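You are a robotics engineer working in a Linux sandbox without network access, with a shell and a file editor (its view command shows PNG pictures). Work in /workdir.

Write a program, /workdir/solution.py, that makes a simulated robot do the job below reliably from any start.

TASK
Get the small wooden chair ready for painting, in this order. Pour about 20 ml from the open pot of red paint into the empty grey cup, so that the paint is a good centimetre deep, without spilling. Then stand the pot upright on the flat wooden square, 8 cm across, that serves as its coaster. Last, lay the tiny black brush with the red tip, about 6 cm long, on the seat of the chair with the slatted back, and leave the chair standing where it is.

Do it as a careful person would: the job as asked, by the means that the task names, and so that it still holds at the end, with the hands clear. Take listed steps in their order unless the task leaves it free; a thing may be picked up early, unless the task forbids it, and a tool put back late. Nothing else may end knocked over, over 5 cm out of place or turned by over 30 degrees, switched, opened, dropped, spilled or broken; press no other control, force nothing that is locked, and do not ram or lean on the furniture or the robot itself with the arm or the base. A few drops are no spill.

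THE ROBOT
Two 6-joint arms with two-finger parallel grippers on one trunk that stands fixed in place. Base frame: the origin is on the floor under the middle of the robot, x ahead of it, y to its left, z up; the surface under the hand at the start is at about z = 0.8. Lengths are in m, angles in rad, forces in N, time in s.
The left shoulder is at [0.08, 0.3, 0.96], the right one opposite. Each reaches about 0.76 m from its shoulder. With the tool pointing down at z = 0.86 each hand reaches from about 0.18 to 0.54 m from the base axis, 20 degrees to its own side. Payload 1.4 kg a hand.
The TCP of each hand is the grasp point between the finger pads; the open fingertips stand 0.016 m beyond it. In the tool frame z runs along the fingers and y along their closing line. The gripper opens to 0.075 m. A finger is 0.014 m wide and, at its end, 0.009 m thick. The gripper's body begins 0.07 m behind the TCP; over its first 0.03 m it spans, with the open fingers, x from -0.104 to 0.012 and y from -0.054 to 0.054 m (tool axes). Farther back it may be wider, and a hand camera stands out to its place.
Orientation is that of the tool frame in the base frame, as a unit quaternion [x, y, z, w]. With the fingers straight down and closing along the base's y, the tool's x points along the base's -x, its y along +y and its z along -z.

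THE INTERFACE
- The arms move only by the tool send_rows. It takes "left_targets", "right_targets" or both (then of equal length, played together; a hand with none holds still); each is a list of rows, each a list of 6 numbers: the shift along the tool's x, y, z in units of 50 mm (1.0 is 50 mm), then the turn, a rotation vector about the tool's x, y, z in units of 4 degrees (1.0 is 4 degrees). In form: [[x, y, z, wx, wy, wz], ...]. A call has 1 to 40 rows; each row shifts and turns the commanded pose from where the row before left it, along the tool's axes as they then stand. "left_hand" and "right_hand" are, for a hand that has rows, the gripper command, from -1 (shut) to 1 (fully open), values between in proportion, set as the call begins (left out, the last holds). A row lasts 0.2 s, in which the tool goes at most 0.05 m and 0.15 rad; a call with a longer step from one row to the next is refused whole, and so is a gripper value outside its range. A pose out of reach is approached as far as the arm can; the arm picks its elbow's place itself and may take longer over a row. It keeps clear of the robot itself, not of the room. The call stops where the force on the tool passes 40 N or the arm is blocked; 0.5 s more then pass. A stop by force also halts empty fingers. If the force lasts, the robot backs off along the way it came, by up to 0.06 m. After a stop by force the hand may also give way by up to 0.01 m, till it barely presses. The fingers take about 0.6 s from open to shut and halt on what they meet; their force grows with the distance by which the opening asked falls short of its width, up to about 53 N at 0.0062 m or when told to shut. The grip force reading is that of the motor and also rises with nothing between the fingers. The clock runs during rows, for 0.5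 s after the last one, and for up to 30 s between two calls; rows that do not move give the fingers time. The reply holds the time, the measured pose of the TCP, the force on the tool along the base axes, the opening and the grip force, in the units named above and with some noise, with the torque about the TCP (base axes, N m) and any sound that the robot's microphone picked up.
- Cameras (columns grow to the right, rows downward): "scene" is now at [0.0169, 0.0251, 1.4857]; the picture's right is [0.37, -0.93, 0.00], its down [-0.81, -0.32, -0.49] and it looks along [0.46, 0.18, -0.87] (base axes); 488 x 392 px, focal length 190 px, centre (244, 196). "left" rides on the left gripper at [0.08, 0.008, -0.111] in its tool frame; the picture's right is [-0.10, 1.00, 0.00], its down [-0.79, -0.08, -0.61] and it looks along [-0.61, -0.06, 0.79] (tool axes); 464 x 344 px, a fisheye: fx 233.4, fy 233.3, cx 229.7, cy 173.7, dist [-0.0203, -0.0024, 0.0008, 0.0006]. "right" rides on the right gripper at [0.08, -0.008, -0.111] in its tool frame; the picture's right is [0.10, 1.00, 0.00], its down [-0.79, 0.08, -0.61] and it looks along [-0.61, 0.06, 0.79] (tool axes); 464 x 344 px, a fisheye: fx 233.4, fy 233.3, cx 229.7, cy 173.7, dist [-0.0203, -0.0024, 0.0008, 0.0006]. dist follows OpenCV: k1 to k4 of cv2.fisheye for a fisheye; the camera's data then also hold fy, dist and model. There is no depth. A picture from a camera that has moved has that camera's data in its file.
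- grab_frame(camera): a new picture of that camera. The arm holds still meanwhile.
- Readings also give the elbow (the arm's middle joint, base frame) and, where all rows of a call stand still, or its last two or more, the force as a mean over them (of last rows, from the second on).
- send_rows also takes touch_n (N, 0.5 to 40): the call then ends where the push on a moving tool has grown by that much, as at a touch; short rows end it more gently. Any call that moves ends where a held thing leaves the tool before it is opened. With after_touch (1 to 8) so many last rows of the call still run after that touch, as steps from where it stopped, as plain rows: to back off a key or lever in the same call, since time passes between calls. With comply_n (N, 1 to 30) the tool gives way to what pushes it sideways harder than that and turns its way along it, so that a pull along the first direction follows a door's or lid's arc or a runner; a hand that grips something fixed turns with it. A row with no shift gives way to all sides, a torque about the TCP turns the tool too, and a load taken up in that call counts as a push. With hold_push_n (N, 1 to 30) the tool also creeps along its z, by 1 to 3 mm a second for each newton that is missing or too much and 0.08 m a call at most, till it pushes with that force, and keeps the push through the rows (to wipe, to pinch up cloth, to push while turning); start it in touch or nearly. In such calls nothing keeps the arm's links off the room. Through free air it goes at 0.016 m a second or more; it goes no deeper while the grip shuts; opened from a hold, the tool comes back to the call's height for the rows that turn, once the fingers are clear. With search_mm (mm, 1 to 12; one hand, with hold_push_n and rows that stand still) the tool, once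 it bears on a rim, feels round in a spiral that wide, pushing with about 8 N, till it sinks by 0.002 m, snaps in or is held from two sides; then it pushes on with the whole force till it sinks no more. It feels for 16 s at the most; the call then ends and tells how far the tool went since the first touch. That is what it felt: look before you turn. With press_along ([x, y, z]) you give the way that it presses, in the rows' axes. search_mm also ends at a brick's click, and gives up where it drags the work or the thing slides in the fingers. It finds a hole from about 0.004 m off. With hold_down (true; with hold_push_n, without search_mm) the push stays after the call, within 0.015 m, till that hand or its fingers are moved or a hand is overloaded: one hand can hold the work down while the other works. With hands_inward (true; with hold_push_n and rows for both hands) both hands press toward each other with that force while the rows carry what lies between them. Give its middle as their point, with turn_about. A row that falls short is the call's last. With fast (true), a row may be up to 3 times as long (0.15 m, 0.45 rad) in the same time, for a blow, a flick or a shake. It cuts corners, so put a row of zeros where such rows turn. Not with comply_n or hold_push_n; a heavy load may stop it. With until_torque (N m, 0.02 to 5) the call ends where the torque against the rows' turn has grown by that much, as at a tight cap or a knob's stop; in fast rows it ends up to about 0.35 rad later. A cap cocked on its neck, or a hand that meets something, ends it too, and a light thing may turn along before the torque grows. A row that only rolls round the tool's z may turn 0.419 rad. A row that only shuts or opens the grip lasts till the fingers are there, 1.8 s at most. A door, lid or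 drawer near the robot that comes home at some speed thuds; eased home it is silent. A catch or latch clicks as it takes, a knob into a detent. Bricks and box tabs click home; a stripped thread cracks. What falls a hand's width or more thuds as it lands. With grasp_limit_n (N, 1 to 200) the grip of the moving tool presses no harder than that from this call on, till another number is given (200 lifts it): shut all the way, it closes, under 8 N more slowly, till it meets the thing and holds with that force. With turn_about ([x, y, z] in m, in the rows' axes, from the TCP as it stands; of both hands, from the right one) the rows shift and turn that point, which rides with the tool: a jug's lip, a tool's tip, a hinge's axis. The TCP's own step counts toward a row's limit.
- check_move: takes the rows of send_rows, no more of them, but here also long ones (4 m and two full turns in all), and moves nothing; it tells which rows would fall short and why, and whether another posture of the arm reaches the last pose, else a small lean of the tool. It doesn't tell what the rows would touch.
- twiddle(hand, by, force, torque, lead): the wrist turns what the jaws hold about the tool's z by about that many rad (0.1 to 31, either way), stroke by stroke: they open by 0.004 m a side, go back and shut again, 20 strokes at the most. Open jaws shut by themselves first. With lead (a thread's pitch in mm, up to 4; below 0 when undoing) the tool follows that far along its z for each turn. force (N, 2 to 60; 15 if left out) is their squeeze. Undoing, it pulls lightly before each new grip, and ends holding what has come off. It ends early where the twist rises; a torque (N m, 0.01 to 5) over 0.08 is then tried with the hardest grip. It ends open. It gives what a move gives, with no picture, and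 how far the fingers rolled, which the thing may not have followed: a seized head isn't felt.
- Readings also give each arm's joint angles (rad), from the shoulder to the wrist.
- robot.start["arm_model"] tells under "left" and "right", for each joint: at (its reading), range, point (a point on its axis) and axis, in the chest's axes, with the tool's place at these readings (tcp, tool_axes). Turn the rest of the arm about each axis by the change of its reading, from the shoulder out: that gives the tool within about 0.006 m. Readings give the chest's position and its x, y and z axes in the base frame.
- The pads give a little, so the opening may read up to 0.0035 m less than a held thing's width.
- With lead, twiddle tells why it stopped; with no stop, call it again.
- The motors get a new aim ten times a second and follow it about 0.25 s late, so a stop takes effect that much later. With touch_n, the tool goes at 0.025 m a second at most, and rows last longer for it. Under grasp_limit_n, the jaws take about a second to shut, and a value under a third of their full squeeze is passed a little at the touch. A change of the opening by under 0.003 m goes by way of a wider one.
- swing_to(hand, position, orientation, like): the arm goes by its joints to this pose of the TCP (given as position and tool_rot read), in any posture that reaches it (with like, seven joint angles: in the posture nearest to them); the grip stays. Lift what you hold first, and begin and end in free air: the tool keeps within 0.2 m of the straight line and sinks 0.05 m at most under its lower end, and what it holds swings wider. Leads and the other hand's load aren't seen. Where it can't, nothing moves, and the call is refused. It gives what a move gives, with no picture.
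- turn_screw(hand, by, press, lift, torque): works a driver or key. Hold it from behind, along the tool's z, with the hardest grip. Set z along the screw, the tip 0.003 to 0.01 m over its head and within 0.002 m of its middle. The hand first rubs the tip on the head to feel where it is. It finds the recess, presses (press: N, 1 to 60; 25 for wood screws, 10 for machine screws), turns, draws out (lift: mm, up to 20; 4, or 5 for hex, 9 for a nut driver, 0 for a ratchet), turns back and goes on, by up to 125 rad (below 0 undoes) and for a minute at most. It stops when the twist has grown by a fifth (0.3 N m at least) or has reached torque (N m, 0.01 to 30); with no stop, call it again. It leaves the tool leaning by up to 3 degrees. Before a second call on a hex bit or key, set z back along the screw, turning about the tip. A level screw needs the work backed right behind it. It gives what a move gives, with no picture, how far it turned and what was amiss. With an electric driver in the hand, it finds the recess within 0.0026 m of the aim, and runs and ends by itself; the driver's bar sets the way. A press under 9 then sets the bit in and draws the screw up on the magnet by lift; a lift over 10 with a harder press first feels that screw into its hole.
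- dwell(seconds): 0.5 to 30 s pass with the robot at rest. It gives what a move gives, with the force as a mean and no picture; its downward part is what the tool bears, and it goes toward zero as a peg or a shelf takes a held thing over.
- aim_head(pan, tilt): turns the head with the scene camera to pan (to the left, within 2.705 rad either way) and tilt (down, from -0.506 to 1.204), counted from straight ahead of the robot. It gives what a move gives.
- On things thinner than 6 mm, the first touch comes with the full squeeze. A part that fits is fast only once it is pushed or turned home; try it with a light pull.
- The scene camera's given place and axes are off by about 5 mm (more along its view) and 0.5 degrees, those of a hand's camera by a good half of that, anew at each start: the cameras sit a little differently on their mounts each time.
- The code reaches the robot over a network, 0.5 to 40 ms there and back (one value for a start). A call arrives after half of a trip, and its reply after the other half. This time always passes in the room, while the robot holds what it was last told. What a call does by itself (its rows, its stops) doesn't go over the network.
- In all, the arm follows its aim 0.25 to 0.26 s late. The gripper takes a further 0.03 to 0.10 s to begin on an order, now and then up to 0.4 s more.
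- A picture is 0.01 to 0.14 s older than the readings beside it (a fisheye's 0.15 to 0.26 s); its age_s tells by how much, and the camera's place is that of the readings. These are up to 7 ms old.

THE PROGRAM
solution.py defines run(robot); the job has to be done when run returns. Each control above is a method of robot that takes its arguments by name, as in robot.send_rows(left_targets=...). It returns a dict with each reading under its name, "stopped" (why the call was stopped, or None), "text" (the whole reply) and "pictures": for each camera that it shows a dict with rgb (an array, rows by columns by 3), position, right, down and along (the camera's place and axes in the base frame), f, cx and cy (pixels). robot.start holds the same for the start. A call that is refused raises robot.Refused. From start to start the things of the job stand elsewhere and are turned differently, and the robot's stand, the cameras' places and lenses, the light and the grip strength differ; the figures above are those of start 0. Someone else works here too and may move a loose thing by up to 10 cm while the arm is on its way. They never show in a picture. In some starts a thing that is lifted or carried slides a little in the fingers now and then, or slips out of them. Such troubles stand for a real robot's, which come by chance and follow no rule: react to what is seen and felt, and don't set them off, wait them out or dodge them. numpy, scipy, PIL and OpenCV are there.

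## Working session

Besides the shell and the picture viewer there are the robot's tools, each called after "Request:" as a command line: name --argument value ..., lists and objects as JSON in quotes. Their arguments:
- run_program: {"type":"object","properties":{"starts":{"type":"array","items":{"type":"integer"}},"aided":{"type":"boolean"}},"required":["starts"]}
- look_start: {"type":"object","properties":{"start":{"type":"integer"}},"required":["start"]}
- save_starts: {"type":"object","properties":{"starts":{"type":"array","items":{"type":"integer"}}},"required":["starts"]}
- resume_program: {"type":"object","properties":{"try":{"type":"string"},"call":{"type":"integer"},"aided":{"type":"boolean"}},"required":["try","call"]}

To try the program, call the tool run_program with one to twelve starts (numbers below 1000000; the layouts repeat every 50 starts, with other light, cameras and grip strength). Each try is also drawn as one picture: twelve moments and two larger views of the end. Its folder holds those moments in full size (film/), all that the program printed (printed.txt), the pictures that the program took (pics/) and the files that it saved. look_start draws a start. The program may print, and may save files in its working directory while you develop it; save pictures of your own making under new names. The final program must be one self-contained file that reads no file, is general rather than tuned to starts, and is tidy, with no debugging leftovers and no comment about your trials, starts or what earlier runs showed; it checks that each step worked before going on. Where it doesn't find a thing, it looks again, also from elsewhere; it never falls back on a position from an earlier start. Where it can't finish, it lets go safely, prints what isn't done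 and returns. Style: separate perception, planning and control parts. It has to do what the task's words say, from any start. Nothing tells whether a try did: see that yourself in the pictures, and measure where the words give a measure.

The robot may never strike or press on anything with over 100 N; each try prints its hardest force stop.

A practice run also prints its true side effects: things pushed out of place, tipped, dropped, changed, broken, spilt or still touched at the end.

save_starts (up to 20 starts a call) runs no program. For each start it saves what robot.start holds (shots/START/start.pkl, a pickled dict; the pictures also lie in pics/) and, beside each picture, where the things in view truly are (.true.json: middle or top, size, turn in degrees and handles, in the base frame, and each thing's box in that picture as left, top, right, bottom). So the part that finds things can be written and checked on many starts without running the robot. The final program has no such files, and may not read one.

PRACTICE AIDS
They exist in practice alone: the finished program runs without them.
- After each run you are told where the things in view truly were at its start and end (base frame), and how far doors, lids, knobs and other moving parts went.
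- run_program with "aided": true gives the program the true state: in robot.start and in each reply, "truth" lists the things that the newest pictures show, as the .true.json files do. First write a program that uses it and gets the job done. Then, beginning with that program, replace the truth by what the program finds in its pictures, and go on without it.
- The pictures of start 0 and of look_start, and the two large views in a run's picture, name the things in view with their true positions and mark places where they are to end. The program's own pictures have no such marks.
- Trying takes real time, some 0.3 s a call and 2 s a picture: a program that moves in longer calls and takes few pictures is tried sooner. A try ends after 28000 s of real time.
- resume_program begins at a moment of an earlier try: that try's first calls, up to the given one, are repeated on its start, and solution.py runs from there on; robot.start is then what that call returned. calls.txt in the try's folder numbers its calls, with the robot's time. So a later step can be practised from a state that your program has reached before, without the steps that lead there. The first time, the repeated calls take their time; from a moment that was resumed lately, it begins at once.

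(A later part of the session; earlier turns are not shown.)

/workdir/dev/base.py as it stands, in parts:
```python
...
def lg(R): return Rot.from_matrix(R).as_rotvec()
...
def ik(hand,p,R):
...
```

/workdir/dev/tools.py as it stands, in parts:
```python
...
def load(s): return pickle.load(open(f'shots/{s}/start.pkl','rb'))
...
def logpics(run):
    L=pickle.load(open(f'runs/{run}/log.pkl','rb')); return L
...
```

View /workdir/pics/a.png

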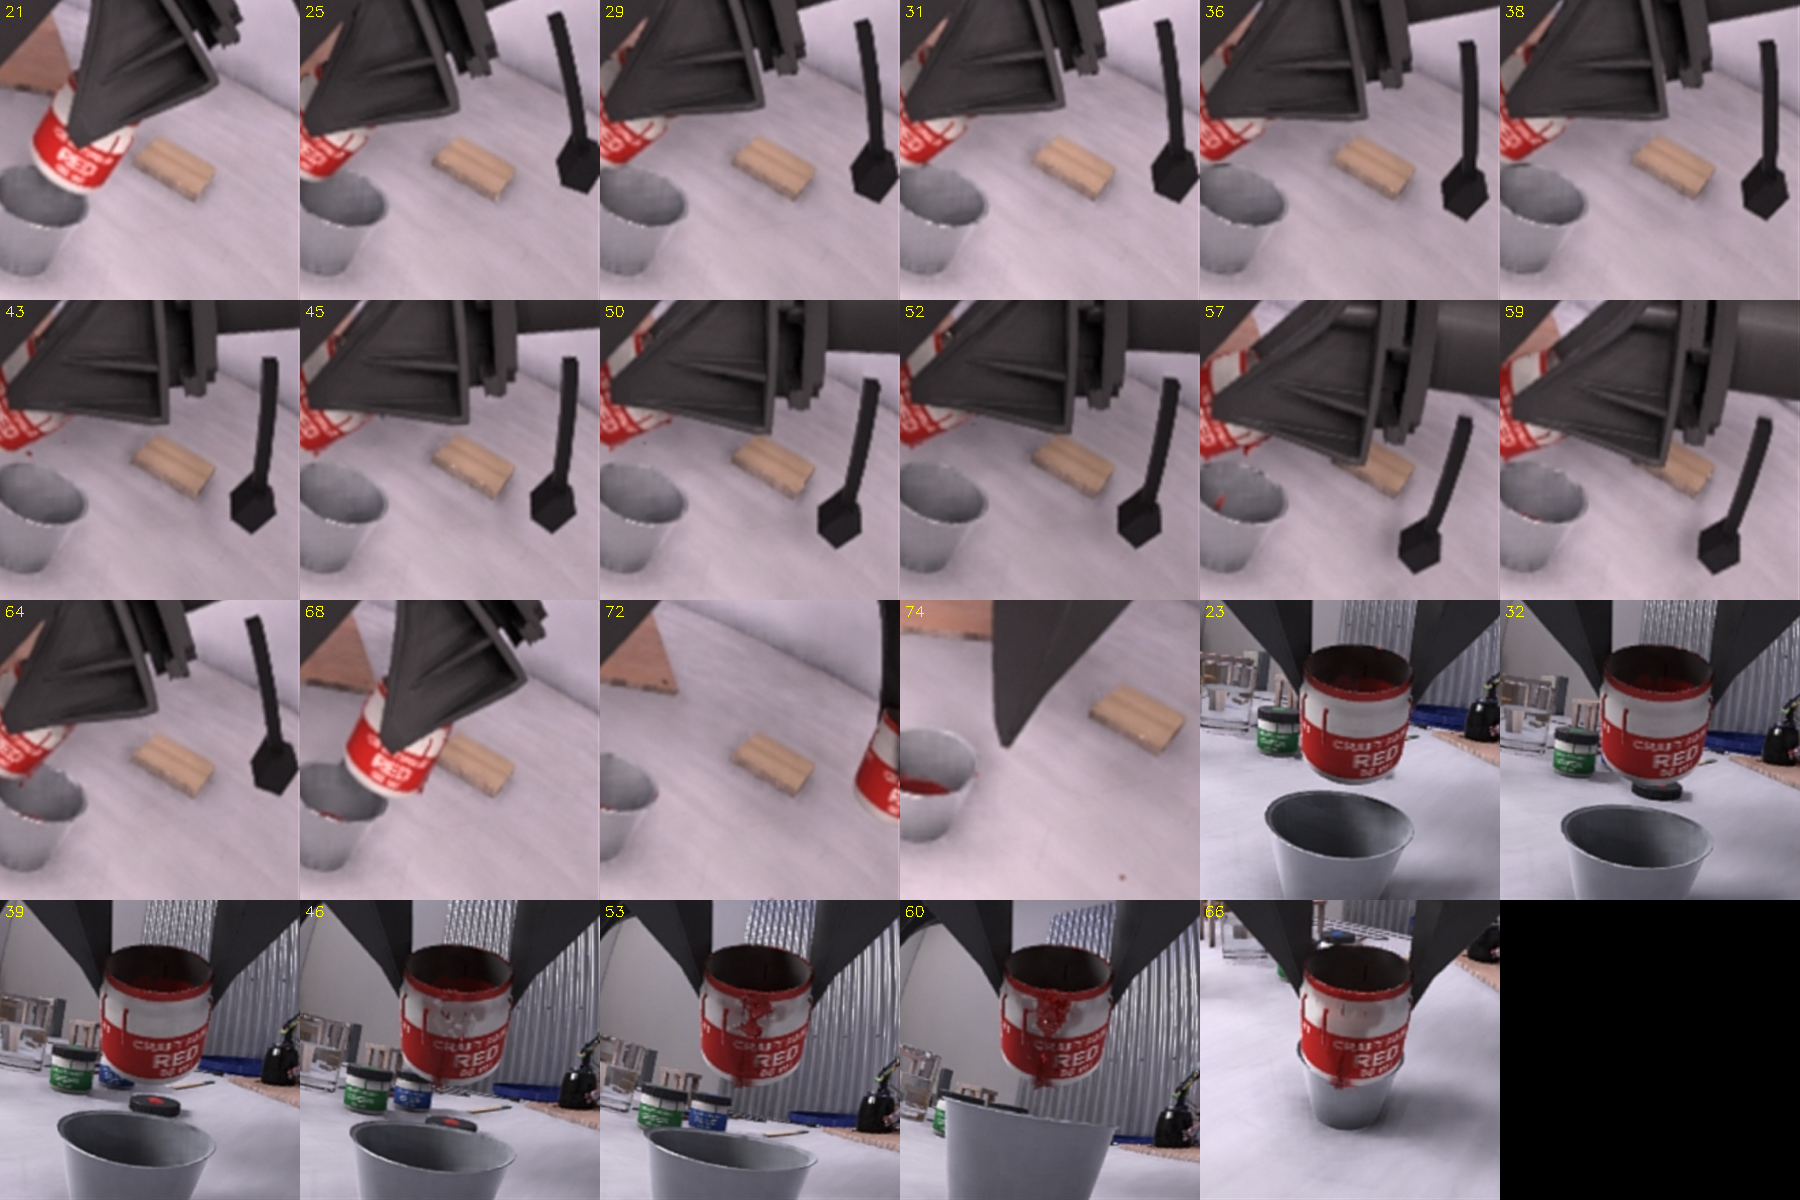

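```bash
cd /workdir; cat > dev/a1.py <<'E'
from tools import *
exec(open('dev/base.py').read())
np.set_printoptions(linewidth=200,suppress=True)
for run in ['005_start13']:
    L=logpics(run); prev=None
    for i,(n,k,r) in enumerate(L):
        if n in('send_rows','dwell') and (n=='dwell' or 'right_targets' in k[0]):
            c=k[1]['right']; qc=ik('right',*c)[1]; qm=ik('right',np.array(r['right_position']),Rot.from_quat(r['right_tool_rot']).as_matrix())[1]
            if prev is not None: print(i,n[:1],'dcmd',np.round((qc-prev)*1000).astype(int),'err',np.round((qm-qc)*1000).astype(int),'q',np.round(qm,2), np.round((np.array(r['right_position'])-c[0])*1000))
            prev=qc
E
python3 dev/a1.py
```

```text
4 s dcmd [  -2 -383  219 -273    3   -1] err [-1  3  3 -5  0  1] q [-0.01  0.07  1.46  1.18  0.   -0.01] [ 1. -0. -1.]
8 s dcmd [ 472  373  -27 -259    5  -16] err [ -4 -19  21   0  -7   0] q [ 0.46  0.42  1.45  0.92  0.   -0.02] [-3. -5.  1.]
10 s dcmd [   0   40  183 -223    0    0] err [ -4 -12  -4   1  -5   0] q [ 0.46  0.47  1.61  0.7   0.   -0.02] [ 3. -1.  6.]
12 s dcmd [   1  150    0 -150    0    1] err [  0 -15   4   4  -9   3] q [ 0.46  0.62  1.62  0.55 -0.   -0.02] [ 0. -1.  5.]
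14 s dcmd [0 0 0 0 0 0] err [ -1 -11   0   5  -5  -2] q [ 0.46  0.62  1.61  0.56  0.   -0.02] [ 1. -1.  5.]
16 s dcmd [   0  -91 -186  277    0    0] err [-1 17 15 -3 -4  0] q [ 0.46  0.56  1.44  0.82  0.   -0.02] [ -3.  -3. -11.]
18 s dcmd [  39  387 -547 -102    2    7] err [-4 -2  2 12  2  3] q [ 0.5   0.92  0.88  0.74  0.01 -0.01] [-2. -3. -1.]
20 s dcmd [  3  18 -19   1  -2   2] err [-5 -8 13 11  4  0] q [ 0.5   0.94  0.87  0.74  0.01 -0.01] [-3. -4. -1.]
22 s dcmd [   0  -95  297 -464    3    3] err [-2 15  6  9  1  2] q [ 0.5   0.86  1.16  0.27  0.01 -0.01] [ -3.  -3. -13.]
24 s dcmd [ -2  -3 -16  19   1  -1] err [-1 20 21 -2 -3  4] q [ 0.5   0.87  1.16  0.28  0.01 -0.01] [ -5.  -4. -20.]
26 s dcmd [   0  -53  151 -185    1    1] err [ 0 18  2 17 -2  4] q [ 0.5   0.81  1.3   0.11  0.01 -0.01] [ -4.  -3. -15.]
28 s dcmd [-3 -1  2 -1  2 -1] err [ 1 20 -1 18 -3  4] q [ 0.5   0.81  1.29  0.11  0.01 -0.01] [ -4.  -2. -15.]
30 d dcmd [0 0 0 0 0 0] err [ 1 19  3 15 -2  2] q [ 0.5   0.81  1.3   0.11  0.01 -0.01] [ -4.  -2. -15.]
33 s dcmd [   0  -36  127 -179    1    1] err [ 0 21  1 15  0  3] q [ 0.5   0.78  1.42 -0.07  0.02 -0.01] [ -4.  -2. -16.]
35 s dcmd [-3  2  0 -2  2 -1] err [ 2 20  3 15 -3  4] q [ 0.5   0.78  1.43 -0.07  0.02 -0.01] [ -4.  -2. -16.]
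37 d dcmd [0 0 0 0 0 0] err [ 1 19  4 15 -3  4] q [ 0.5   0.78  1.43 -0.07  0.02 -0.01] [ -4.  -2. -16.]
40 s dcmd [   0  -20  109 -176    1    2] err [ 1 20  0 20 -3  0] q [ 0.5   0.76  1.53 -0.24  0.02 -0.01] [ -4.  -2. -16.]
42 s dcmd [-3  6  1 -7  2 -1] err [ 4 13  3 11 -7  3] q [ 0.5   0.76  1.54 -0.26  0.02 -0.01] [ -4.  -0. -11.]
44 d dcmd [0 0 0 0 0 0] err [ 4 14  0 17 -5  2] q [ 0.5   0.76  1.53 -0.25  0.02 -0.01] [ -4.  -0. -11.]
47 s dcmd [  -1   -5   91 -174    1    2] err [ 4 14 -3 19 -5  4] q [ 0.5   0.75  1.62 -0.42  0.02 -0.01] [ -3.   0. -11.]
49 s dcmd [ -2  13   9 -22   2  -1] err [ 5  1 -2 19 -7  4] q [ 0.5   0.75  1.63 -0.45  0.02 -0.01] [-3.  1. -4.]
51 d dcmd [0 0 0 0 0 0] err [ 5  2 -1 18 -7  4] q [ 0.5   0.75  1.63 -0.45  0.02 -0.01] [-3.  1. -4.]
54 s dcmd [  -1   11   74 -172    1    2] err [  5 -11  -3  25  -8   2] q [ 0.5   0.75  1.7  -0.61  0.02 -0.01] [-2.  1.  2.]
56 s dcmd [ -2  37  12 -49   2   0] err [  5 -11   0  26  -8   2] q [ 0.5   0.79  1.72 -0.66  0.02 -0.01] [-2.  1.  1.]
58 d dcmd [0 0 0 0 0 0] err [  5 -12   0  25  -7   1] q [ 0.5   0.79  1.72 -0.66  0.02 -0.01] [-2.  1.  1.]
61 s dcmd [   3   70 -508  875   -8  -10] err [  2 -13  17   0  -1   2] q [ 0.5   0.86  1.23  0.19  0.02 -0.02] [-4. -1.  1.]
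63 s dcmd [  3 -12 -28  41  -2   2] err [-1  0 16  5  3 -1] q [ 0.5   0.86  1.2   0.23  0.02 -0.02] [-4. -2. -7.]
65 s dcmd [   0  141 -410  618   -7   -5] err [ -1 -16  19  -3   1   0] q [ 0.5   0.98  0.79  0.84  0.01 -0.02] [-2. -1.  3.]
67 s dcmd [  4  20 -70  49  -2   4] err [ -3 -13  18  -3   2  -2] q [ 0.5   1.01  0.72  0.89  0.01 -0.02] [-1. -3.  2.]
69 s dcmd [ -37 -485  693  -33   -2   -4] err [ 4 11  0 -8  0  2] q [ 0.47  0.54  1.4   0.86  0.01 -0.02] [ 1.  2. -4.]
71 d dcmd [0 0 0 0 0 0] err [ 3 10  2 -9  0  2] q [ 0.47  0.54  1.4   0.86  0.01 -0.02] [ 0.  2. -4.]
```

```bash
cd /workdir; cat > dev/k2.py <<'E'
from tools import *
exec(open('dev/base.py').read())
D=[]
for run in ['002_start0','003_start13','004_start13','005_start13']:
    for n,k,r in logpics(run):
        for h in('left','right'):
            if h+'_position' in r: D.append((h,np.array(r[h+'_joint angles'])[[0,1,3,4,5,6]],np.array(r[h+'_position']),Rot.from_quat(r[h+'_tool_rot']).as_matrix()))
def fk(h,j,P,sg):
    s=1 if h=='left' else -1
    az=-s*j[0]; sh=j[1]; bend=j[2]-P[0]; p=np.pi-j[1]-j[2]-j[3]+P[7]; b=sg[0]*s*(j[4]-np.pi/2); ro=sg[1]*s*j[5]
    er=np.array([np.cos(az),np.sin(az),0]); et=np.array([-er[1],er[0],0]); ez=np.array([0,0,1.])
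    d=np.sin(p)*er-np.cos(p)*ez; x0=-np.cos(p)*er-np.sin(p)*ez; z=np.cos(b)*d+np.sin(b)*et; y0=np.cross(z,x0); x=np.cos(ro)*x0+np.sin(ro)*y0
    w=np.array([.06,.3*s,.96])+P[6]*er+P[1]*(np.sin(sh)*er+np.cos(sh)*ez)+P[2]*(np.sin(sh+bend)*er+np.cos(sh+bend)*ez)
    return w+P[3]*d+P[4]*z+P[5]*x,np.c_[x,np.cross(z,x),z]
P0=np.array([.24,.264,.2522,.074,.1662,.044,.02,0])
for sg in[(1,1),(1,-1),(-1,1),(-1,-1)]:
    def res(P): return np.concatenate([np.r_[fk(h,j,P,sg)[0]-p,0.2*lg(fk(h,j,P,sg)[1]@R.T)] for h,j,p,R in D[::3]])
    print(sg,np.abs(res(P0)).max())
    if np.abs(res(P0)).max()<0.02:
        o=least_squares(res,P0); print(np.round(o.x,4),np.abs(o.fun).max(),o.fun.reshape(-1,6).std(0))
for h in('left','right'): print(load(0)['arm_model'][h]['range'][0])
E
python3 dev/k2.py
```

```text
(1, 1) 0.25030630952367594
(1, -1) 0.0009019466582046443
[2.401e-01 2.640e-01 2.524e-01 7.410e-02 1.662e-01 4.390e-02 1.970e-02
 2.000e-04] 0.0008394540951444096 [0.00022341 0.00025644 0.0003499  0.00017679 0.00026583 0.00022383]
(-1, 1) 0.39146829283636436
(-1, -1) 0.2447821369097174
[-2.58309, 3.01942]
[-2.58309, 3.01942]
```

```bash
mkdir -p /workdir/src && cd /workdir && cat > src/a_geometry.py <<'E'
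"""Pour paint into the cup, stand the pot on its coaster, lay the brush on the chair.

The file has five parts: geometry, perception, planning, control and the job itself.
Lengths are in metres and angles in radians; poses are in the robot's base frame.
"""
import itertools
from dataclasses import dataclass, field

import cv2
import numpy as np
from scipy.spatial.transform import Rotation

# ======================================================================================
# Geometry: poses, the arms' kinematics and the sizes of the things
# ======================================================================================

UP = np.array([0.0, 0.0, 1.0])
TABLE_Z = 0.8
SIDES = {"left": 1.0, "right": -1.0}

POT_RADIUS, POT_HEIGHT = 0.024, 0.047
CUP_RADIUS, CUP_HEIGHT = 0.030, 0.046
COASTER_HALF, COASTER_HEIGHT = (0.035, 0.034), 0.009
BRUSH_HALF, BRUSH_RADIUS = 0.029, 0.0023
SEAT_HALF, SEAT_HEIGHT, CHAIR_HEIGHT = (0.037, 0.036), 0.070, 0.170

SHOULDER_OFFSET, UPPER_ARM, FOREARM, ELBOW_ZERO = 0.0197, 0.264, 0.2524, 0.2401
WRIST_DROP, HAND_LENGTH, HAND_OFFSET = 0.0741, 0.1662, 0.0439
FINGERTIP, FULL_OPENING = 0.016, 0.075
CAMERA_IN_TOOL = np.array([0.08, 0.0, -0.111])


def rad(degrees):
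    return np.radians(np.asarray(degrees, float))


def norm(v):
    return np.linalg.norm(v, axis=-1)


def unit(v):
    v = np.asarray(v, float)
    return v / np.maximum(norm(v), 1e-12)[..., None]


def dot(a, b):
    return np.sum(a * b, axis=-1)


def vector(x, y, z):
    return np.stack(np.broadcast_arrays(x, y, z), axis=-1).astype(float)


def heading(azimuth):
    return vector(np.cos(azimuth), np.sin(azimuth), 0.0)


def azimuth_of(v):
    return np.arctan2(v[..., 1], v[..., 0])


def wrap(angle):
    return (angle + np.pi) % (2 * np.pi) - np.pi


def turn(rotvec):
    """Rotation matrices for rotation vectors of any batch shape."""
    rotvec = np.asarray(rotvec, float)
    return Rotation.from_rotvec(rotvec.reshape(-1, 3)).as_matrix().reshape(rotvec.shape + (3,))


def turn_vector(rot):
    return Rotation.from_matrix(rot.reshape(-1, 3, 3)).as_rotvec().reshape(rot.shape[:-1])


def yawed(angle):
    return turn(vector(0.0, 0.0, angle))


def align(a, b):
    """The shortest rotation that takes the direction a to the direction b."""
    axis = np.cross(a, b)
    return turn(unit(axis) * np.arctan2(norm(axis), dot(a, b))[..., None])


def grid(*axes):
    """All combinations of the given values, as one flat array for each axis."""
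    return [g.ravel() for g in np.meshgrid(*axes, indexing="ij")]


@dataclass
class Pose:
    """A position and a rotation matrix; both may carry leading batch dimensions."""
    pos: np.ndarray
    rot: np.ndarray = field(default_factory=lambda: np.eye(3))

    def __matmul__(self, other):
        return Pose(self.point(other.pos), self.rot @ other.rot)

    def __getitem__(self, index):
        return Pose(self.pos[index], self.rot[index])

    def point(self, local):
        return self.pos + (self.rot @ np.asarray(local, float)[..., None])[..., 0]

    def points(self, local):
        return self.pos[..., None, :] + local @ np.swapaxes(self.rot, -1, -2)

    def inverse(self):
        back = np.swapaxes(self.rot, -1, -2)
        return Pose(-(back @ self.pos[..., None])[..., 0], back)

    def shifted(self, by):
        return Pose(self.pos + by, self.rot)

    def axis(self, index):
        return self.rot[..., index]

    @property
    def yaw(self):
        return azimuth_of(self.axis(0))

    @property
    def tilt(self):
        return np.arccos(np.clip(self.rot[..., 2, 2], -1.0, 1.0))


def on_table(x, y, yaw=0.0):
    return Pose(vector(x, y, TABLE_Z), yawed(yaw))


def tool_rotation(azimuth, pitch, roll=0.0):
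    """Fingers down, pitched forward along the azimuth, then rolled about their own axis."""
    return yawed(azimuth) @ turn(vector(0.0, np.pi - pitch, 0.0)) @ yawed(roll)


def straight_line(start, goal, step=0.01):
    """Poses from start to goal, evenly spaced in position and in rotation."""
    twist = turn_vector(start.rot.T @ goal.rot)
    count = int(max(norm(goal.pos - start.pos), 0.2 * norm(twist)) / step) + 2
    share = np.linspace(0.0, 1.0, count)[:, None]
    return Pose(start.pos + share * (goal.pos - start.pos), start.rot @ turn(share * twist))


def shoulder_axis(side):
    return np.array([0.06, 0.3 * SIDES[side], 0.96])


def joints_from_readings(side, readings):
    """Joint vector (swing, shoulder, elbow bend, wrist pitch, wrist yaw, roll)."""
    swing, shoulder, _, elbow, pitch, yaw, roll = readings
    sign = SIDES[side]
    return np.array([-sign * swing, shoulder, elbow - ELBOW_ZERO, pitch,
                     sign * (yaw - np.pi / 2), -sign * roll])


def arm_chain(side, joints):
    """The tool's pose, the shoulder, elbow and wrist points, and the wrist yaw axis."""
    swing, lift, bend, wrist_pitch, yaw, roll = (joints[..., [i]] for i in range(6))
    out = heading(swing[..., 0])
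    shoulder = shoulder_axis(side) + SHOULDER_OFFSET * out
    elbow = shoulder + UPPER_ARM * (np.sin(lift) * out + np.cos(lift) * UP)
    wrist = elbow + FOREARM * (np.sin(lift + bend) * out + np.cos(lift + bend) * UP)
    pitch = np.pi - lift - bend - ELBOW_ZERO - wrist_pitch
    ahead = np.sin(pitch) * out - np.cos(pitch) * UP
    yaw_axis = -np.cos(pitch) * out - np.sin(pitch) * UP
    z = np.cos(yaw) * ahead + np.sin(yaw) * np.cross(UP, out)
    x = np.cos(roll) * yaw_axis + np.sin(roll) * np.cross(z, yaw_axis)
    tcp = wrist + WRIST_DROP * ahead + HAND_LENGTH * z + HAND_OFFSET * x
    return Pose(tcp, np.stack([x, np.cross(z, x), z], axis=-1)), shoulder, elbow, wrist, yaw_axis


def forward(side, joints):
    return arm_chain(side, joints)[0]


def inverse(side, pose):
    """Elbow-up joints for a tool pose; a pose beyond reach gives a straight elbow."""
    x, z = pose.axis(0), pose.axis(2)
    hub = pose.pos - HAND_OFFSET * x - HAND_LENGTH * z - shoulder_axis(side)
    swing = azimuth_of(hub)
    out = heading(swing)
    yaw = np.arcsin(np.clip(dot(z, np.cross(UP, out)), -1.0, 1.0))
    pitch = np.arctan2(dot(z, out), -z[..., 2])
    reach = dot(hub, out) - SHOULDER_OFFSET - WRIST_DROP * np.sin(pitch)
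    rise = hub[..., 2] + WRIST_DROP * np.cos(pitch)
    cosine = (reach ** 2 + rise ** 2 - UPPER_ARM ** 2 - FOREARM ** 2) / (2 * UPPER_ARM * FOREARM)
    bend = np.arccos(np.clip(cosine, -1.0, 1.0))
    lift = np.arctan2(reach, rise) - np.arctan2(FOREARM * np.sin(bend),
                                                UPPER_ARM + FOREARM * np.cos(bend))
    yaw_axis = -np.cos(pitch)[..., None] * out - np.sin(pitch)[..., None] * UP
    roll = np.arctan2(dot(x, np.cross(z, yaw_axis)), dot(x, yaw_axis))
    wrist_pitch = np.pi - pitch - lift - bend - ELBOW_ZERO
    return np.stack([swing, lift, bend, wrist_pitch, yaw, roll], axis=-1)


JOINT_LOW = np.array([-1.7, -1.0, 0.2, -1.49, -1.49, -2.02])
JOINT_HIGH = np.array([1.7, 1.9, 2.72, 1.49, 1.49, 2.02])


def joint_slack(joints):
    """About how far the tool can still move before a joint ends; below 0 it is past one."""
    room = np.minimum(joints - JOINT_LOW, JOINT_HIGH - joints)
    stretch = 0.25 * (UPPER_ARM + FOREARM) / 2 * (joints[..., 2] ** 2 - JOINT_LOW[2] ** 2)
    return np.minimum((room * [0.3, 0.3, 0.2, 0.15, 0.15, 0.1]).min(axis=-1), stretch)
E
cat > src/c_planning_core.py <<'E'


# ======================================================================================
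# Planning: what is in the way, and where the hands go
# ======================================================================================

def hand_balls(opening):
    """Balls (x, y, z, radius) in the tool frame that outline the fingers and the hand."""
    half = opening / 2
    finger = [(0.0, 0.004, 0.010, 0.006), (-0.002, 0.004, -0.002, 0.008),
              (-0.005, 0.005, -0.017, 0.011), (0.0, 0.006, -0.036, 0.010),
              (-0.022, 0.006, -0.036, 0.010), (0.001, 0.007, -0.056, 0.010),
              (-0.022, 0.007, -0.056, 0.010), (-0.045, 0.007, -0.056, 0.010),
              (-0.070, 0.007, -0.064, 0.009)]
    balls = [(x, s * (half + y), z, r) for x, y, z, r in finger for s in (-1, 1)]
    wide = max(half + 0.004, 0.029)
    balls += [(x, y, -0.083, 0.014) for x in (-0.091, -0.068, -0.046, -0.024, -0.001)
              for y in (-wide, -wide / 3, wide / 3, wide)]
    balls += [(-HAND_OFFSET, 0.0, z, 0.032) for z in (-0.12, -0.15, -0.18)]
    balls += [(-0.088, 0.0, -0.118, 0.021), (0.087, 0.0, -0.119, 0.021)]
    balls += [(x, 0.0, -0.124, 0.009) for x in (0.02, 0.04, 0.06)]
    return np.array(balls)


FINGER_BALLS = 6
NO_LOAD = np.zeros((0, 4))


def robot_balls(side, joints, opening, load=NO_LOAD):
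    """Centres and radii of the balls of the load, the hand and the arm, in this order."""
    tool, shoulder, elbow, wrist, yaw_axis = arm_chain(side, joints)
    local = np.vstack([load, hand_balls(opening)])
    hub = tool.point([-HAND_OFFSET, 0.0, -HAND_LENGTH])
    links = [(hub - 0.07 * yaw_axis, 0.041), (wrist, 0.045), (wrist - 0.04 * yaw_axis, 0.035)]
    links += [(wrist + k * (elbow - wrist), 0.045) for k in (0.2, 0.4, 0.6, 0.8)]
    links += [(elbow + k * (shoulder - elbow), 0.055) for k in (0.0, 0.2, 0.4)]
    centres = np.concatenate([tool.points(local[:, :3]),
                              np.stack([centre for centre, _ in links], axis=-2)], axis=-2)
    return centres, np.concatenate([local[:, 3], [radius for _, radius in links]])


@dataclass
class Post:
    """An upright cylinder that stands on the table."""
    centre: np.ndarray
    radius: float
    height: float

    def distance(self, points):
        across = norm(points[..., :2] - self.centre[:2]) - self.radius
        above = points[..., 2] - TABLE_Z - self.height
        outside = np.hypot(np.maximum(across, 0.0), np.maximum(above, 0.0))
        return outside + np.minimum(np.maximum(across, above), 0.0)


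@dataclass
class Block:
    pose: Pose
    half: tuple

    def distance(self, points):
        excess = np.abs((points - self.pose.pos) @ self.pose.rot) - self.half
        return norm(np.maximum(excess, 0.0)) + np.minimum(excess.max(axis=-1), 0.0)


@dataclass
class Balls:
    centres: np.ndarray
    radii: np.ndarray

    def distance(self, points):
        points, centres = points.astype(np.float32), self.centres.astype(np.float32)
        square = (points ** 2).sum(-1)[..., None] - 2 * points @ centres.T + (centres ** 2).sum(-1)
        return (np.sqrt(np.maximum(square, 0.0)) - self.radii.astype(np.float32)).min(axis=-1)


class TableTop:
    @staticmethod
    def distance(points):
        return points[..., 2] - TABLE_Z


ROBOT_STAND = [Block(Pose(np.array([-0.1, 0.0, 0.7])), (0.26, 0.5, 0.18)),
               Post(np.zeros(2), 0.08, 1.0)]
WORKSPACE_EDGE = Block(Pose(np.array([0.5, -1.0, 1.0])), (1.0, 0.49, 1.0))


def arm_obstacle(side, joints, opening, load=NO_LOAD):
    """An arm as the other arm has to see it, with room for the errors of both."""
    centres, radii = robot_balls(side, joints, opening, load)
    return Balls(centres, radii + 0.025)


def chair_obstacles(chair):
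    """The seat with the legs under it, and the raked back."""
    seat = Block(chair @ Pose(vector(0.0, 0.0, SEAT_HEIGHT / 2)), SEAT_HALF + (SEAT_HEIGHT / 2,))
    rise = (CHAIR_HEIGHT - SEAT_HEIGHT) / 2
    back = chair @ Pose(vector(-0.040, 0.0, SEAT_HEIGHT + rise), turn([0.0, -0.17, 0.0]))
    return [seat, Block(back, (0.006, SEAT_HALF[1], rise + 0.001))]


@dataclass
class Checker:
    """Measures the room round one arm, with a given opening and load, among obstacles."""
    side: str
    obstacles: list
    opening: float = FULL_OPENING
    load: np.ndarray = field(default_factory=lambda: NO_LOAD)

    def clearance(self, joints, skip=0):
        """Least distance to any obstacle; the first `skip` balls are left out."""
        centres, radii = robot_balls(self.side, joints, self.opening, self.load)
        centres, radii = centres[..., skip:, :], radii[skip:]
        gaps = [(obstacle.distance(centres) - radii).min(axis=-1) for obstacle in self.obstacles]
        return np.min(gaps, axis=0)

    def screened(self, pose, skip=0):
        """Joint slack and clearance for a batch of poses; -1 where they are out of reach."""
        joints = inverse(self.side, pose)
        slack = joint_slack(joints)
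        room = np.full(slack.shape, -1.0)
        reachable = np.flatnonzero(slack > 0)
        for part in np.array_split(reachable, len(reachable) // 1500 + 1):
            if len(part):
                room[part] = self.clearance(joints[part], skip)
        return slack, room


class JointSpace:
    """Paths of a hand that may turn as it likes."""
    scale = np.array([0.45, 0.45, 0.35, 0.22, 0.17, 0.1])

    def __init__(self, side):
        self.side = side

    def state(self, pose):
        return inverse(self.side, pose)

    @staticmethod
    def joints(states):
        return states


class UprightSpace:
    """Paths of a hand that keeps its tilt: position and a turn about the vertical."""
    scale = np.array([1.0, 1.0, 1.0, 0.12])

    def __init__(self, side, rot):
        self.side, self.rot = side, rot

    def state(self, pose):
        return np.append(pose.pos, azimuth_of((pose.rot @ self.rot.T)[:, 0]))

    def joints(self, states):
        return inverse(self.side, Pose(states[..., :3], yawed(states[..., 3]) @ self.rot))


def plan_path(space, checker, start, goal, margin=0.025):
    """A joint path between two tool poses that keeps the margin, or None.

    Near the ends the margin may be as small as it is there. The search grows two
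    random trees toward each other and then cuts the corners of the route it found.
    """
    ends = np.array([space.state(start), space.state(goal)])
    end_joints = space.joints(ends)
    end_room = np.minimum(checker.clearance(end_joints), margin) - 0.003
    least_slack = min(joint_slack(end_joints).min() - 0.001, 0.001)
    random = np.random.default_rng(0)

    def between(a, b):
        return np.linspace(a, b, int(norm((b - a) * space.scale) / 0.012) + 2)

    def allowed(states):
        joints = space.joints(states)
        apart = norm((states[:, None] - ends) * space.scale)
        needed = np.minimum((end_room + 0.12 * apart).min(axis=1), margin)
        return (joint_slack(joints) >= least_slack) & (checker.clearance(joints) >= needed)

    def grow(tree, target):
        """Extends the tree toward the target; returns the new branch and whether it arrived."""
        branch = min(tree, key=lambda b: norm((b[-1] - target) * space.scale))
        states = between(branch[-1], target)
        blocked = np.flatnonzero(~allowed(states))
        count = blocked[0] if len(blocked) else len(states)
        if count > 2 or not len(blocked):
            branch = branch + [states[count - 1]]
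            tree.append(branch)
        return branch, not len(blocked)

    trees = [[[ends[0]]], [[ends[1]]]]
    route, arrived = grow(trees[0], ends[1])
    for attempt in range(0 if arrived else 500):
        first = attempt % 2
        centre = ends[0] + random.random() * (ends[1] - ends[0])
        spread = 0.04 + 0.14 * min(attempt / 100, 1.0)
        near, _ = grow(trees[first], centre + random.normal(size=len(centre)) * spread / space.scale)
        far, arrived = grow(trees[1 - first], near[-1])
        if arrived:
            route = near + far[-2::-1] if first == 0 else far + near[-2::-1]
            break
    if not arrived:
        return None
    path = np.vstack([between(a, b) for a, b in zip(route, route[1:])])
    for _ in range(80 if len(route) > 2 else 0):
        i, j = np.sort(random.choice(len(path), 2, replace=False))
        short = between(path[i], path[j])
        if allowed(short).all():
            path = np.vstack([path[:i], short, path[j + 1:]])
    return space.joints(path)


def plan_rise(side, start, height):
    """Straight up to the height, pitching forward only as far as the wrist needs it."""
    pitches = rad(np.arange(0.0, 50.0, 1.0))
    across = np.cross(heading(inverse(side, start)[0]), UP)
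    path = []
    for z in np.linspace(start.pos[2], max(height, start.pos[2]), 15):
        poses = Pose(vector(start.pos[0], start.pos[1], z), turn(pitches[:, None] * across) @ start.rot)
        joints = inverse(side, poses)
        usable = np.flatnonzero(joint_slack(joints) > 0.002)
        if not len(usable):
            break
        path.append(joints[usable[0]])
        pitches = pitches[usable[0]:]
    return np.array(path).reshape(-1, 6)


def parked_pose(side):
    """Folded and swung outward, out of the head camera's view of the table."""
    swing = {"left": 1.15, "right": -0.2}[side]
    return forward(side, np.array([swing, -0.45, 1.85, 1.05, 0.0, 0.0]))
E
cat > src/d_control.py <<'E'


# ======================================================================================
# Control: moving the soft arms exactly, gripping and feeling for a surface
# ======================================================================================

class Trouble(Exception):
    """A step did not go as planned; the caller may look again and retry."""


BRISK, CARRY, GENTLE = 0.028, 0.014, 0.006


class Arm:
    """One arm. Friction makes each joint trail its command by a dead band; the command is
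    therefore led by that band in the direction of travel, and the band is learnt on the way."""

    BAND = np.array([0.004, 0.014, 0.009, 0.010, 0.004, 0.002])
    ROW_SHIFT, ROW_TURN, MOST_ROWS = 0.05, rad(4.0), 40

    def __init__(self, robot, side):
        self.robot, self.side = robot, side
        self.reading = robot.start
        self.command = self.pose
        self.band = self.BAND.copy()
        self.bias = np.zeros(6)
        self.grip = None

    @property
    def pose(self):
        rot = Rotation.from_quat(self.reading[f"{self.side}_tool_rot"]).as_matrix()
        return Pose(np.array(self.reading[f"{self.side}_position"]), rot)

    @property
    def joints(self):
        return joints_from_readings(self.side, self.reading[f"{self.side}_joint angles"])

    @property
    def opening(self):
        return self.reading[f"{self.side}_gripper_width"]

    @property
    def lead(self):
        """How far each joint's command is ahead of the joint, beyond the steady sag."""
        return inverse(self.side, self.command) - self.joints - self.bias

    def wait(self, seconds):
        self.reading = self.robot.dwell(seconds=seconds)

    def _send(self, rows, **options):
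        self.reading = self.robot.send_rows(**{f"{self.side}_targets": rows}, **options)
        fell_short = "out of reach" in self.reading["text"]
        if self.reading["stopped"] or fell_short:
            self.command, self.bias = self.pose, np.zeros(6)
            raise Trouble(f"the {self.side} arm stopped: {self.reading['stopped'] or 'out of reach'}")

    def _command_joints(self, joints):
        """Sends a sequence of commanded joint vectors as rows of tool steps."""
        rows, ends = [], []
        last = self.command
        for pose in (forward(self.side, q) for q in joints):
            twist = turn_vector(last.rot.T @ pose.rot)
            parts = int(max(norm(pose.pos - last.pos) / 0.048, norm(twist) / 0.145)) + 1
            stride = (pose.pos - last.pos) / parts
            for _ in range(parts):
                row = np.concatenate([last.rot.T @ stride / self.ROW_SHIFT,
                                      twist / parts / self.ROW_TURN])
                last = Pose(last.pos + stride, last.rot @ turn(twist / parts))
                rows.append(row.tolist())
                ends.append(last)
        for first in range(0, len(rows), self.MOST_ROWS):
            batch = rows[first:first + self.MOST_ROWS]
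            self.command = ends[first + len(batch) - 1]
            self._send(batch)

    def follow(self, path, pace=BRISK, learn=True):
        """Moves along a joint path from where the arm is; pace is the longest step a row."""
        start = self.joints
        path = np.vstack([start, path])
        tool = forward(self.side, path)
        twist = norm(turn_vector(np.swapaxes(tool.rot[:-1], 1, 2) @ tool.rot[1:]))
        strides = np.maximum(norm(np.diff(tool.pos, axis=0)), 0.25 * twist)
        length = np.concatenate([[0.0], np.cumsum(strides + 1e-9)])
        count = int(np.ceil(length[-1] / pace * 1.2)) + 1
        speed = np.minimum(np.minimum(np.arange(1, count + 1) / 2, np.arange(count, 0, -1) / 4), 1.0)
        marks = np.cumsum(speed) / speed.sum() * length[-1]
        wanted = np.stack([np.interp(marks, length, path[:, i]) for i in range(6)], axis=1)

        sense = np.clip(self.lead / self.band, -1.0, 1.0)
        commands = []
        for before, joints in zip(np.vstack([start, wanted]), wanted):
            sense = np.clip(sense + (joints - before) / 0.0015, -1.0, 1.0)
            commands.append(np.clip(joints + self.bias + sense * self.band,
                                    JOINT_LOW - [0.04, 0.04, 0.1, 0.04, 0.04, 0.03], JOINT_HIGH + 0.035))
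        self._command_joints(commands)
        if learn:
            self._learn(sense, self.joints - start)

    def _learn(self, sense, moved):
        lead = self.lead
        beyond = np.abs(lead) > self.band
        direction = np.where(beyond, np.sign(lead), np.sign(sense))
        excess = direction * lead - self.band
        gain = np.where(beyond, 1.0, 0.7 * ((np.abs(sense) > 0.99) & (np.abs(moved) > 0.003)))
        self.bias = self.bias + 0.75 * gain * direction * excess
        self.band = np.clip(self.band + 0.2 * gain * excess, 0.5 * self.BAND, 1.7 * self.BAND)

    def settle(self, goal, tolerance=0.0015):
        for _ in range(3):
            twist = norm(turn_vector(self.pose.rot.T @ goal.rot))
            if norm(self.pose.pos - goal.pos) < tolerance and twist < 8 * tolerance:
                break
            self.follow([inverse(self.side, goal)], GENTLE)

    def line(self, goal, pace=CARRY, tolerance=None):
        """Moves the tool straight to the goal, and settles there if a tolerance is given."""
        path = inverse(self.side, straight_line(self.pose, goal))
        if joint_slack(path[1:]).min() < min(joint_slack(path[0]), 0.0) - 0.0015:
            raise Trouble(f"the {self.side} arm cannot go straight to {np.round(goal.pos, 3)}")
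        self.follow(path[1:], pace)
        if tolerance:
            self.settle(goal, tolerance)

    def lower_until_touch(self, goal, beyond, step=0.0025):
        """Steps down through the goal till the tool no longer follows; True on a touch."""
        height = self.pose.pos[2]
        while height > goal.pos[2] - beyond:
            height -= step
            level = Pose(vector(goal.pos[0], goal.pos[1], height), goal.rot)
            self.follow([inverse(self.side, level)], GENTLE, learn=False)
            if self.pose.pos[2] - height > 0.0042:
                self.ease()
                return True
        return False

    def ease(self):
        """Takes back the command till the arm only rests on what it touches."""
        self._command_joints([self.joints + self.bias + np.clip(self.lead, -self.band, self.band)])

    def set_opening(self, width):
        self._send([[0.0] * 6], **{f"{self.side}_hand": float(2 * width / FULL_OPENING - 1)})

    def squeeze(self, force):
        self._send([[0.0] * 6], grasp_limit_n=force, **{f"{self.side}_hand": -1.0})
E
cat > dev/logwrap.py <<'E'


# ---- development only: logging wrapper ----
import pickle as _pickle, time as _time
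class _Logged:
    def __init__(s, robot):
        s._r=robot; s.start=robot.start; s.Refused=robot.Refused; s.log=[('start',None,robot.start)]; s.notes=[]
    def __getattr__(s, name):
        f=getattr(s._r,name)
        def call(**k):
            r=f(**k); s.log.append((name,k,r)); return r
        return call
    def truth(s,name):
        for n,k,r in s.log[::-1]:
            for t in r.get('truth',[]):
                if t['name']==name: return t
_run=run
_print=print
def run(robot):
    global print
    lr=_Logged(robot); globals()['LOG']=lr
    def print(*a,**k): _print(f'[{len(lr.log)-1}]',*a,**k)
    t0=_time.process_time()
    try: _run(lr)
    finally:
        _pickle.dump(lr.log,open('log.pkl','wb')); _pickle.dump(lr.notes,open('notes.pkl','wb')); _print('cpu',round(_time.process_time()-t0,1))
E
cat > dev/collect.py <<'E'

def run(robot):
    arms={s:Arm(robot,s) for s in SIDES}
    robot.aim_head(pan=0.15,tilt=0.93)
    for s,a in arms.items():
        a.follow(plan_rise(s,a.pose,1.03))
        a.follow(plan_path(JointSpace(s),Checker(s,[Block(Pose(np.array([.6,0,.8])),(.3,1,.18))]),a.pose,parked_pose(s)))
    robot.grab_frame(camera='scene')
    N={'pot':'pot of red paint','cup':'paint mixing cup','coaster':'seat blank','brush':'stubby brush','chair':'small wooden chair'}
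    def T(n):
        t=robot.truth(N[n]); return None if t is None else on_table(t['centre'][0],t['centre'][1],rad(t['yaw']))
    def obst(s):
        o=[TableTop,WORKSPACE_EDGE]+ROBOT_STAND+[Post(T('pot').pos,.025,.047),Post(T('cup').pos,.031,.047),Post(T('coaster').pos,.048,.01)]
        c=T('chair'); c=c@Pose(np.zeros(3),yawed(np.pi/2))@Pose(np.array([.007,0,0])); o+=chair_obstacles(c)
        b=arms['left' if s=='right' else 'right']; return o+[arm_obstacle(b.side,b.joints,.075)],c
    rng=np.random.default_rng(int(abs(robot.start['left_position'][0])*1e5))
    def visit(s,target,dists,pit,rolls,width,label,tilt=0.0):
        a=arms[s]; o,_=obst(s); ch=Checker(s,o)
        if abs(a.opening-width)>.005: a.set_opening(width)
        az0=azimuth_of(target-shoulder_axis(s))
        for d in dists:
            n=400; R=tool_rotation(az0+rng.uniform(-.6,.6,n),rad(rng.uniform(*pit,n)),rad(rng.uniform(*rolls,n)))
            P=Pose(target-d*R[...,2]+UP*0.015+tilt*d*R[...,0],R); sl,ro=ch.screened(P); ok=np.flatnonzero((sl>.01)&(ro>.024))
            if not len(ok): print('no view',label,d); continue
            g=P[ok[0]]; path=plan_path(JointSpace(s),ch,a.pose,g)
            if path is None: print('no path',label); continue
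            a.follow(path); e0=a.pose.pos-g.pos; n0=len(robot.log); a.settle(g); 
            print(label,d,'err',np.round(e0*1000,1),'->',np.round((a.pose.pos-g.pos)*1000,1),len(robot.log)-n0,'band',np.round(a.band*1000),'bias',np.round(a.bias*1000))
            robot.grab_frame(camera=s); robot.notes.append((len(robot.log)-1,label))
    visit('right',T('pot').pos+UP*.027,[.13,.065],(10,50),(-5,5),.075,'pot')
    visit('right',T('coaster').pos+UP*.03,[.09,.04],(10,55),(-5,5),.075,'coaster')
    visit('right',T('cup').pos+UP*.07,[.05,.0],(35,75),(-5,5),.075,'cup')
    a=arms['right']; a.follow(plan_path(JointSpace('right'),Checker('right',obst('right')[0]),a.pose,parked_pose('right')))
    visit('left',T('cup').pos+UP*.03,[.15],(15,45),(-90,90),.0,'cup')
    if T('brush') is not None: visit('left',T('brush').pos+UP*.016,[.12,.035],(0,30),(-100,100),.035,'brush')
    visit('left',obst('left')[1].pos+UP*.086,[.15,.08,.03],(0,35),(-110,110),.005,'chair')
E
cat src/a_geometry.py src/c_planning_core.py src/d_control.py dev/collect.py dev/logwrap.py > solution.py; python3 -c "
exec(open('solution.py').read())
for s in SIDES: p=parked_pose(s); print(p.pos,p.axis(2),joint_slack(inverse(s,p)))
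q=np.random.uniform(-1,1,(100,6))*[1,.5,.3,1,1,2]+[0,.5,1.2,0,0,0]
print(np.abs(inverse('left',forward('left',q))-q).max(), tool_rotation(0,0))
print(np.round(forward('left',plan_rise('left',Pose(np.array([.497,.3,.885]),tool_rotation(0,0)),1.03)).axis(2)[:,0],2))
print(np.round(forward('left',plan_rise('left',Pose(np.array([.307,.3,.885]),tool_rotation(0,0)),1.03)).axis(2)[:,0],2))
"
```

```text
[0.14943449 0.49984109 1.00524259] [ 0.17822679  0.39824722 -0.89979685] 0.06599999999999996
[ 0.27457637 -0.34349678  1.00524259] [ 0.42761197 -0.08668124 -0.89979685] 0.06600000000000002
1.5543122344752192e-15 [[-1.0000000e+00  0.0000000e+00  1.2246468e-16]
 [ 0.0000000e+00  1.0000000e+00  0.0000000e+00]
 [-1.2246468e-16  0.0000000e+00 -1.0000000e+00]]
[0.   0.   0.   0.02 0.03 0.05 0.09 0.1  0.12 0.16 0.17 0.21 0.24 0.26
 0.29]
[0.   0.   0.   0.   0.   0.   0.   0.   0.   0.   0.   0.   0.   0.02
 0.05]
```

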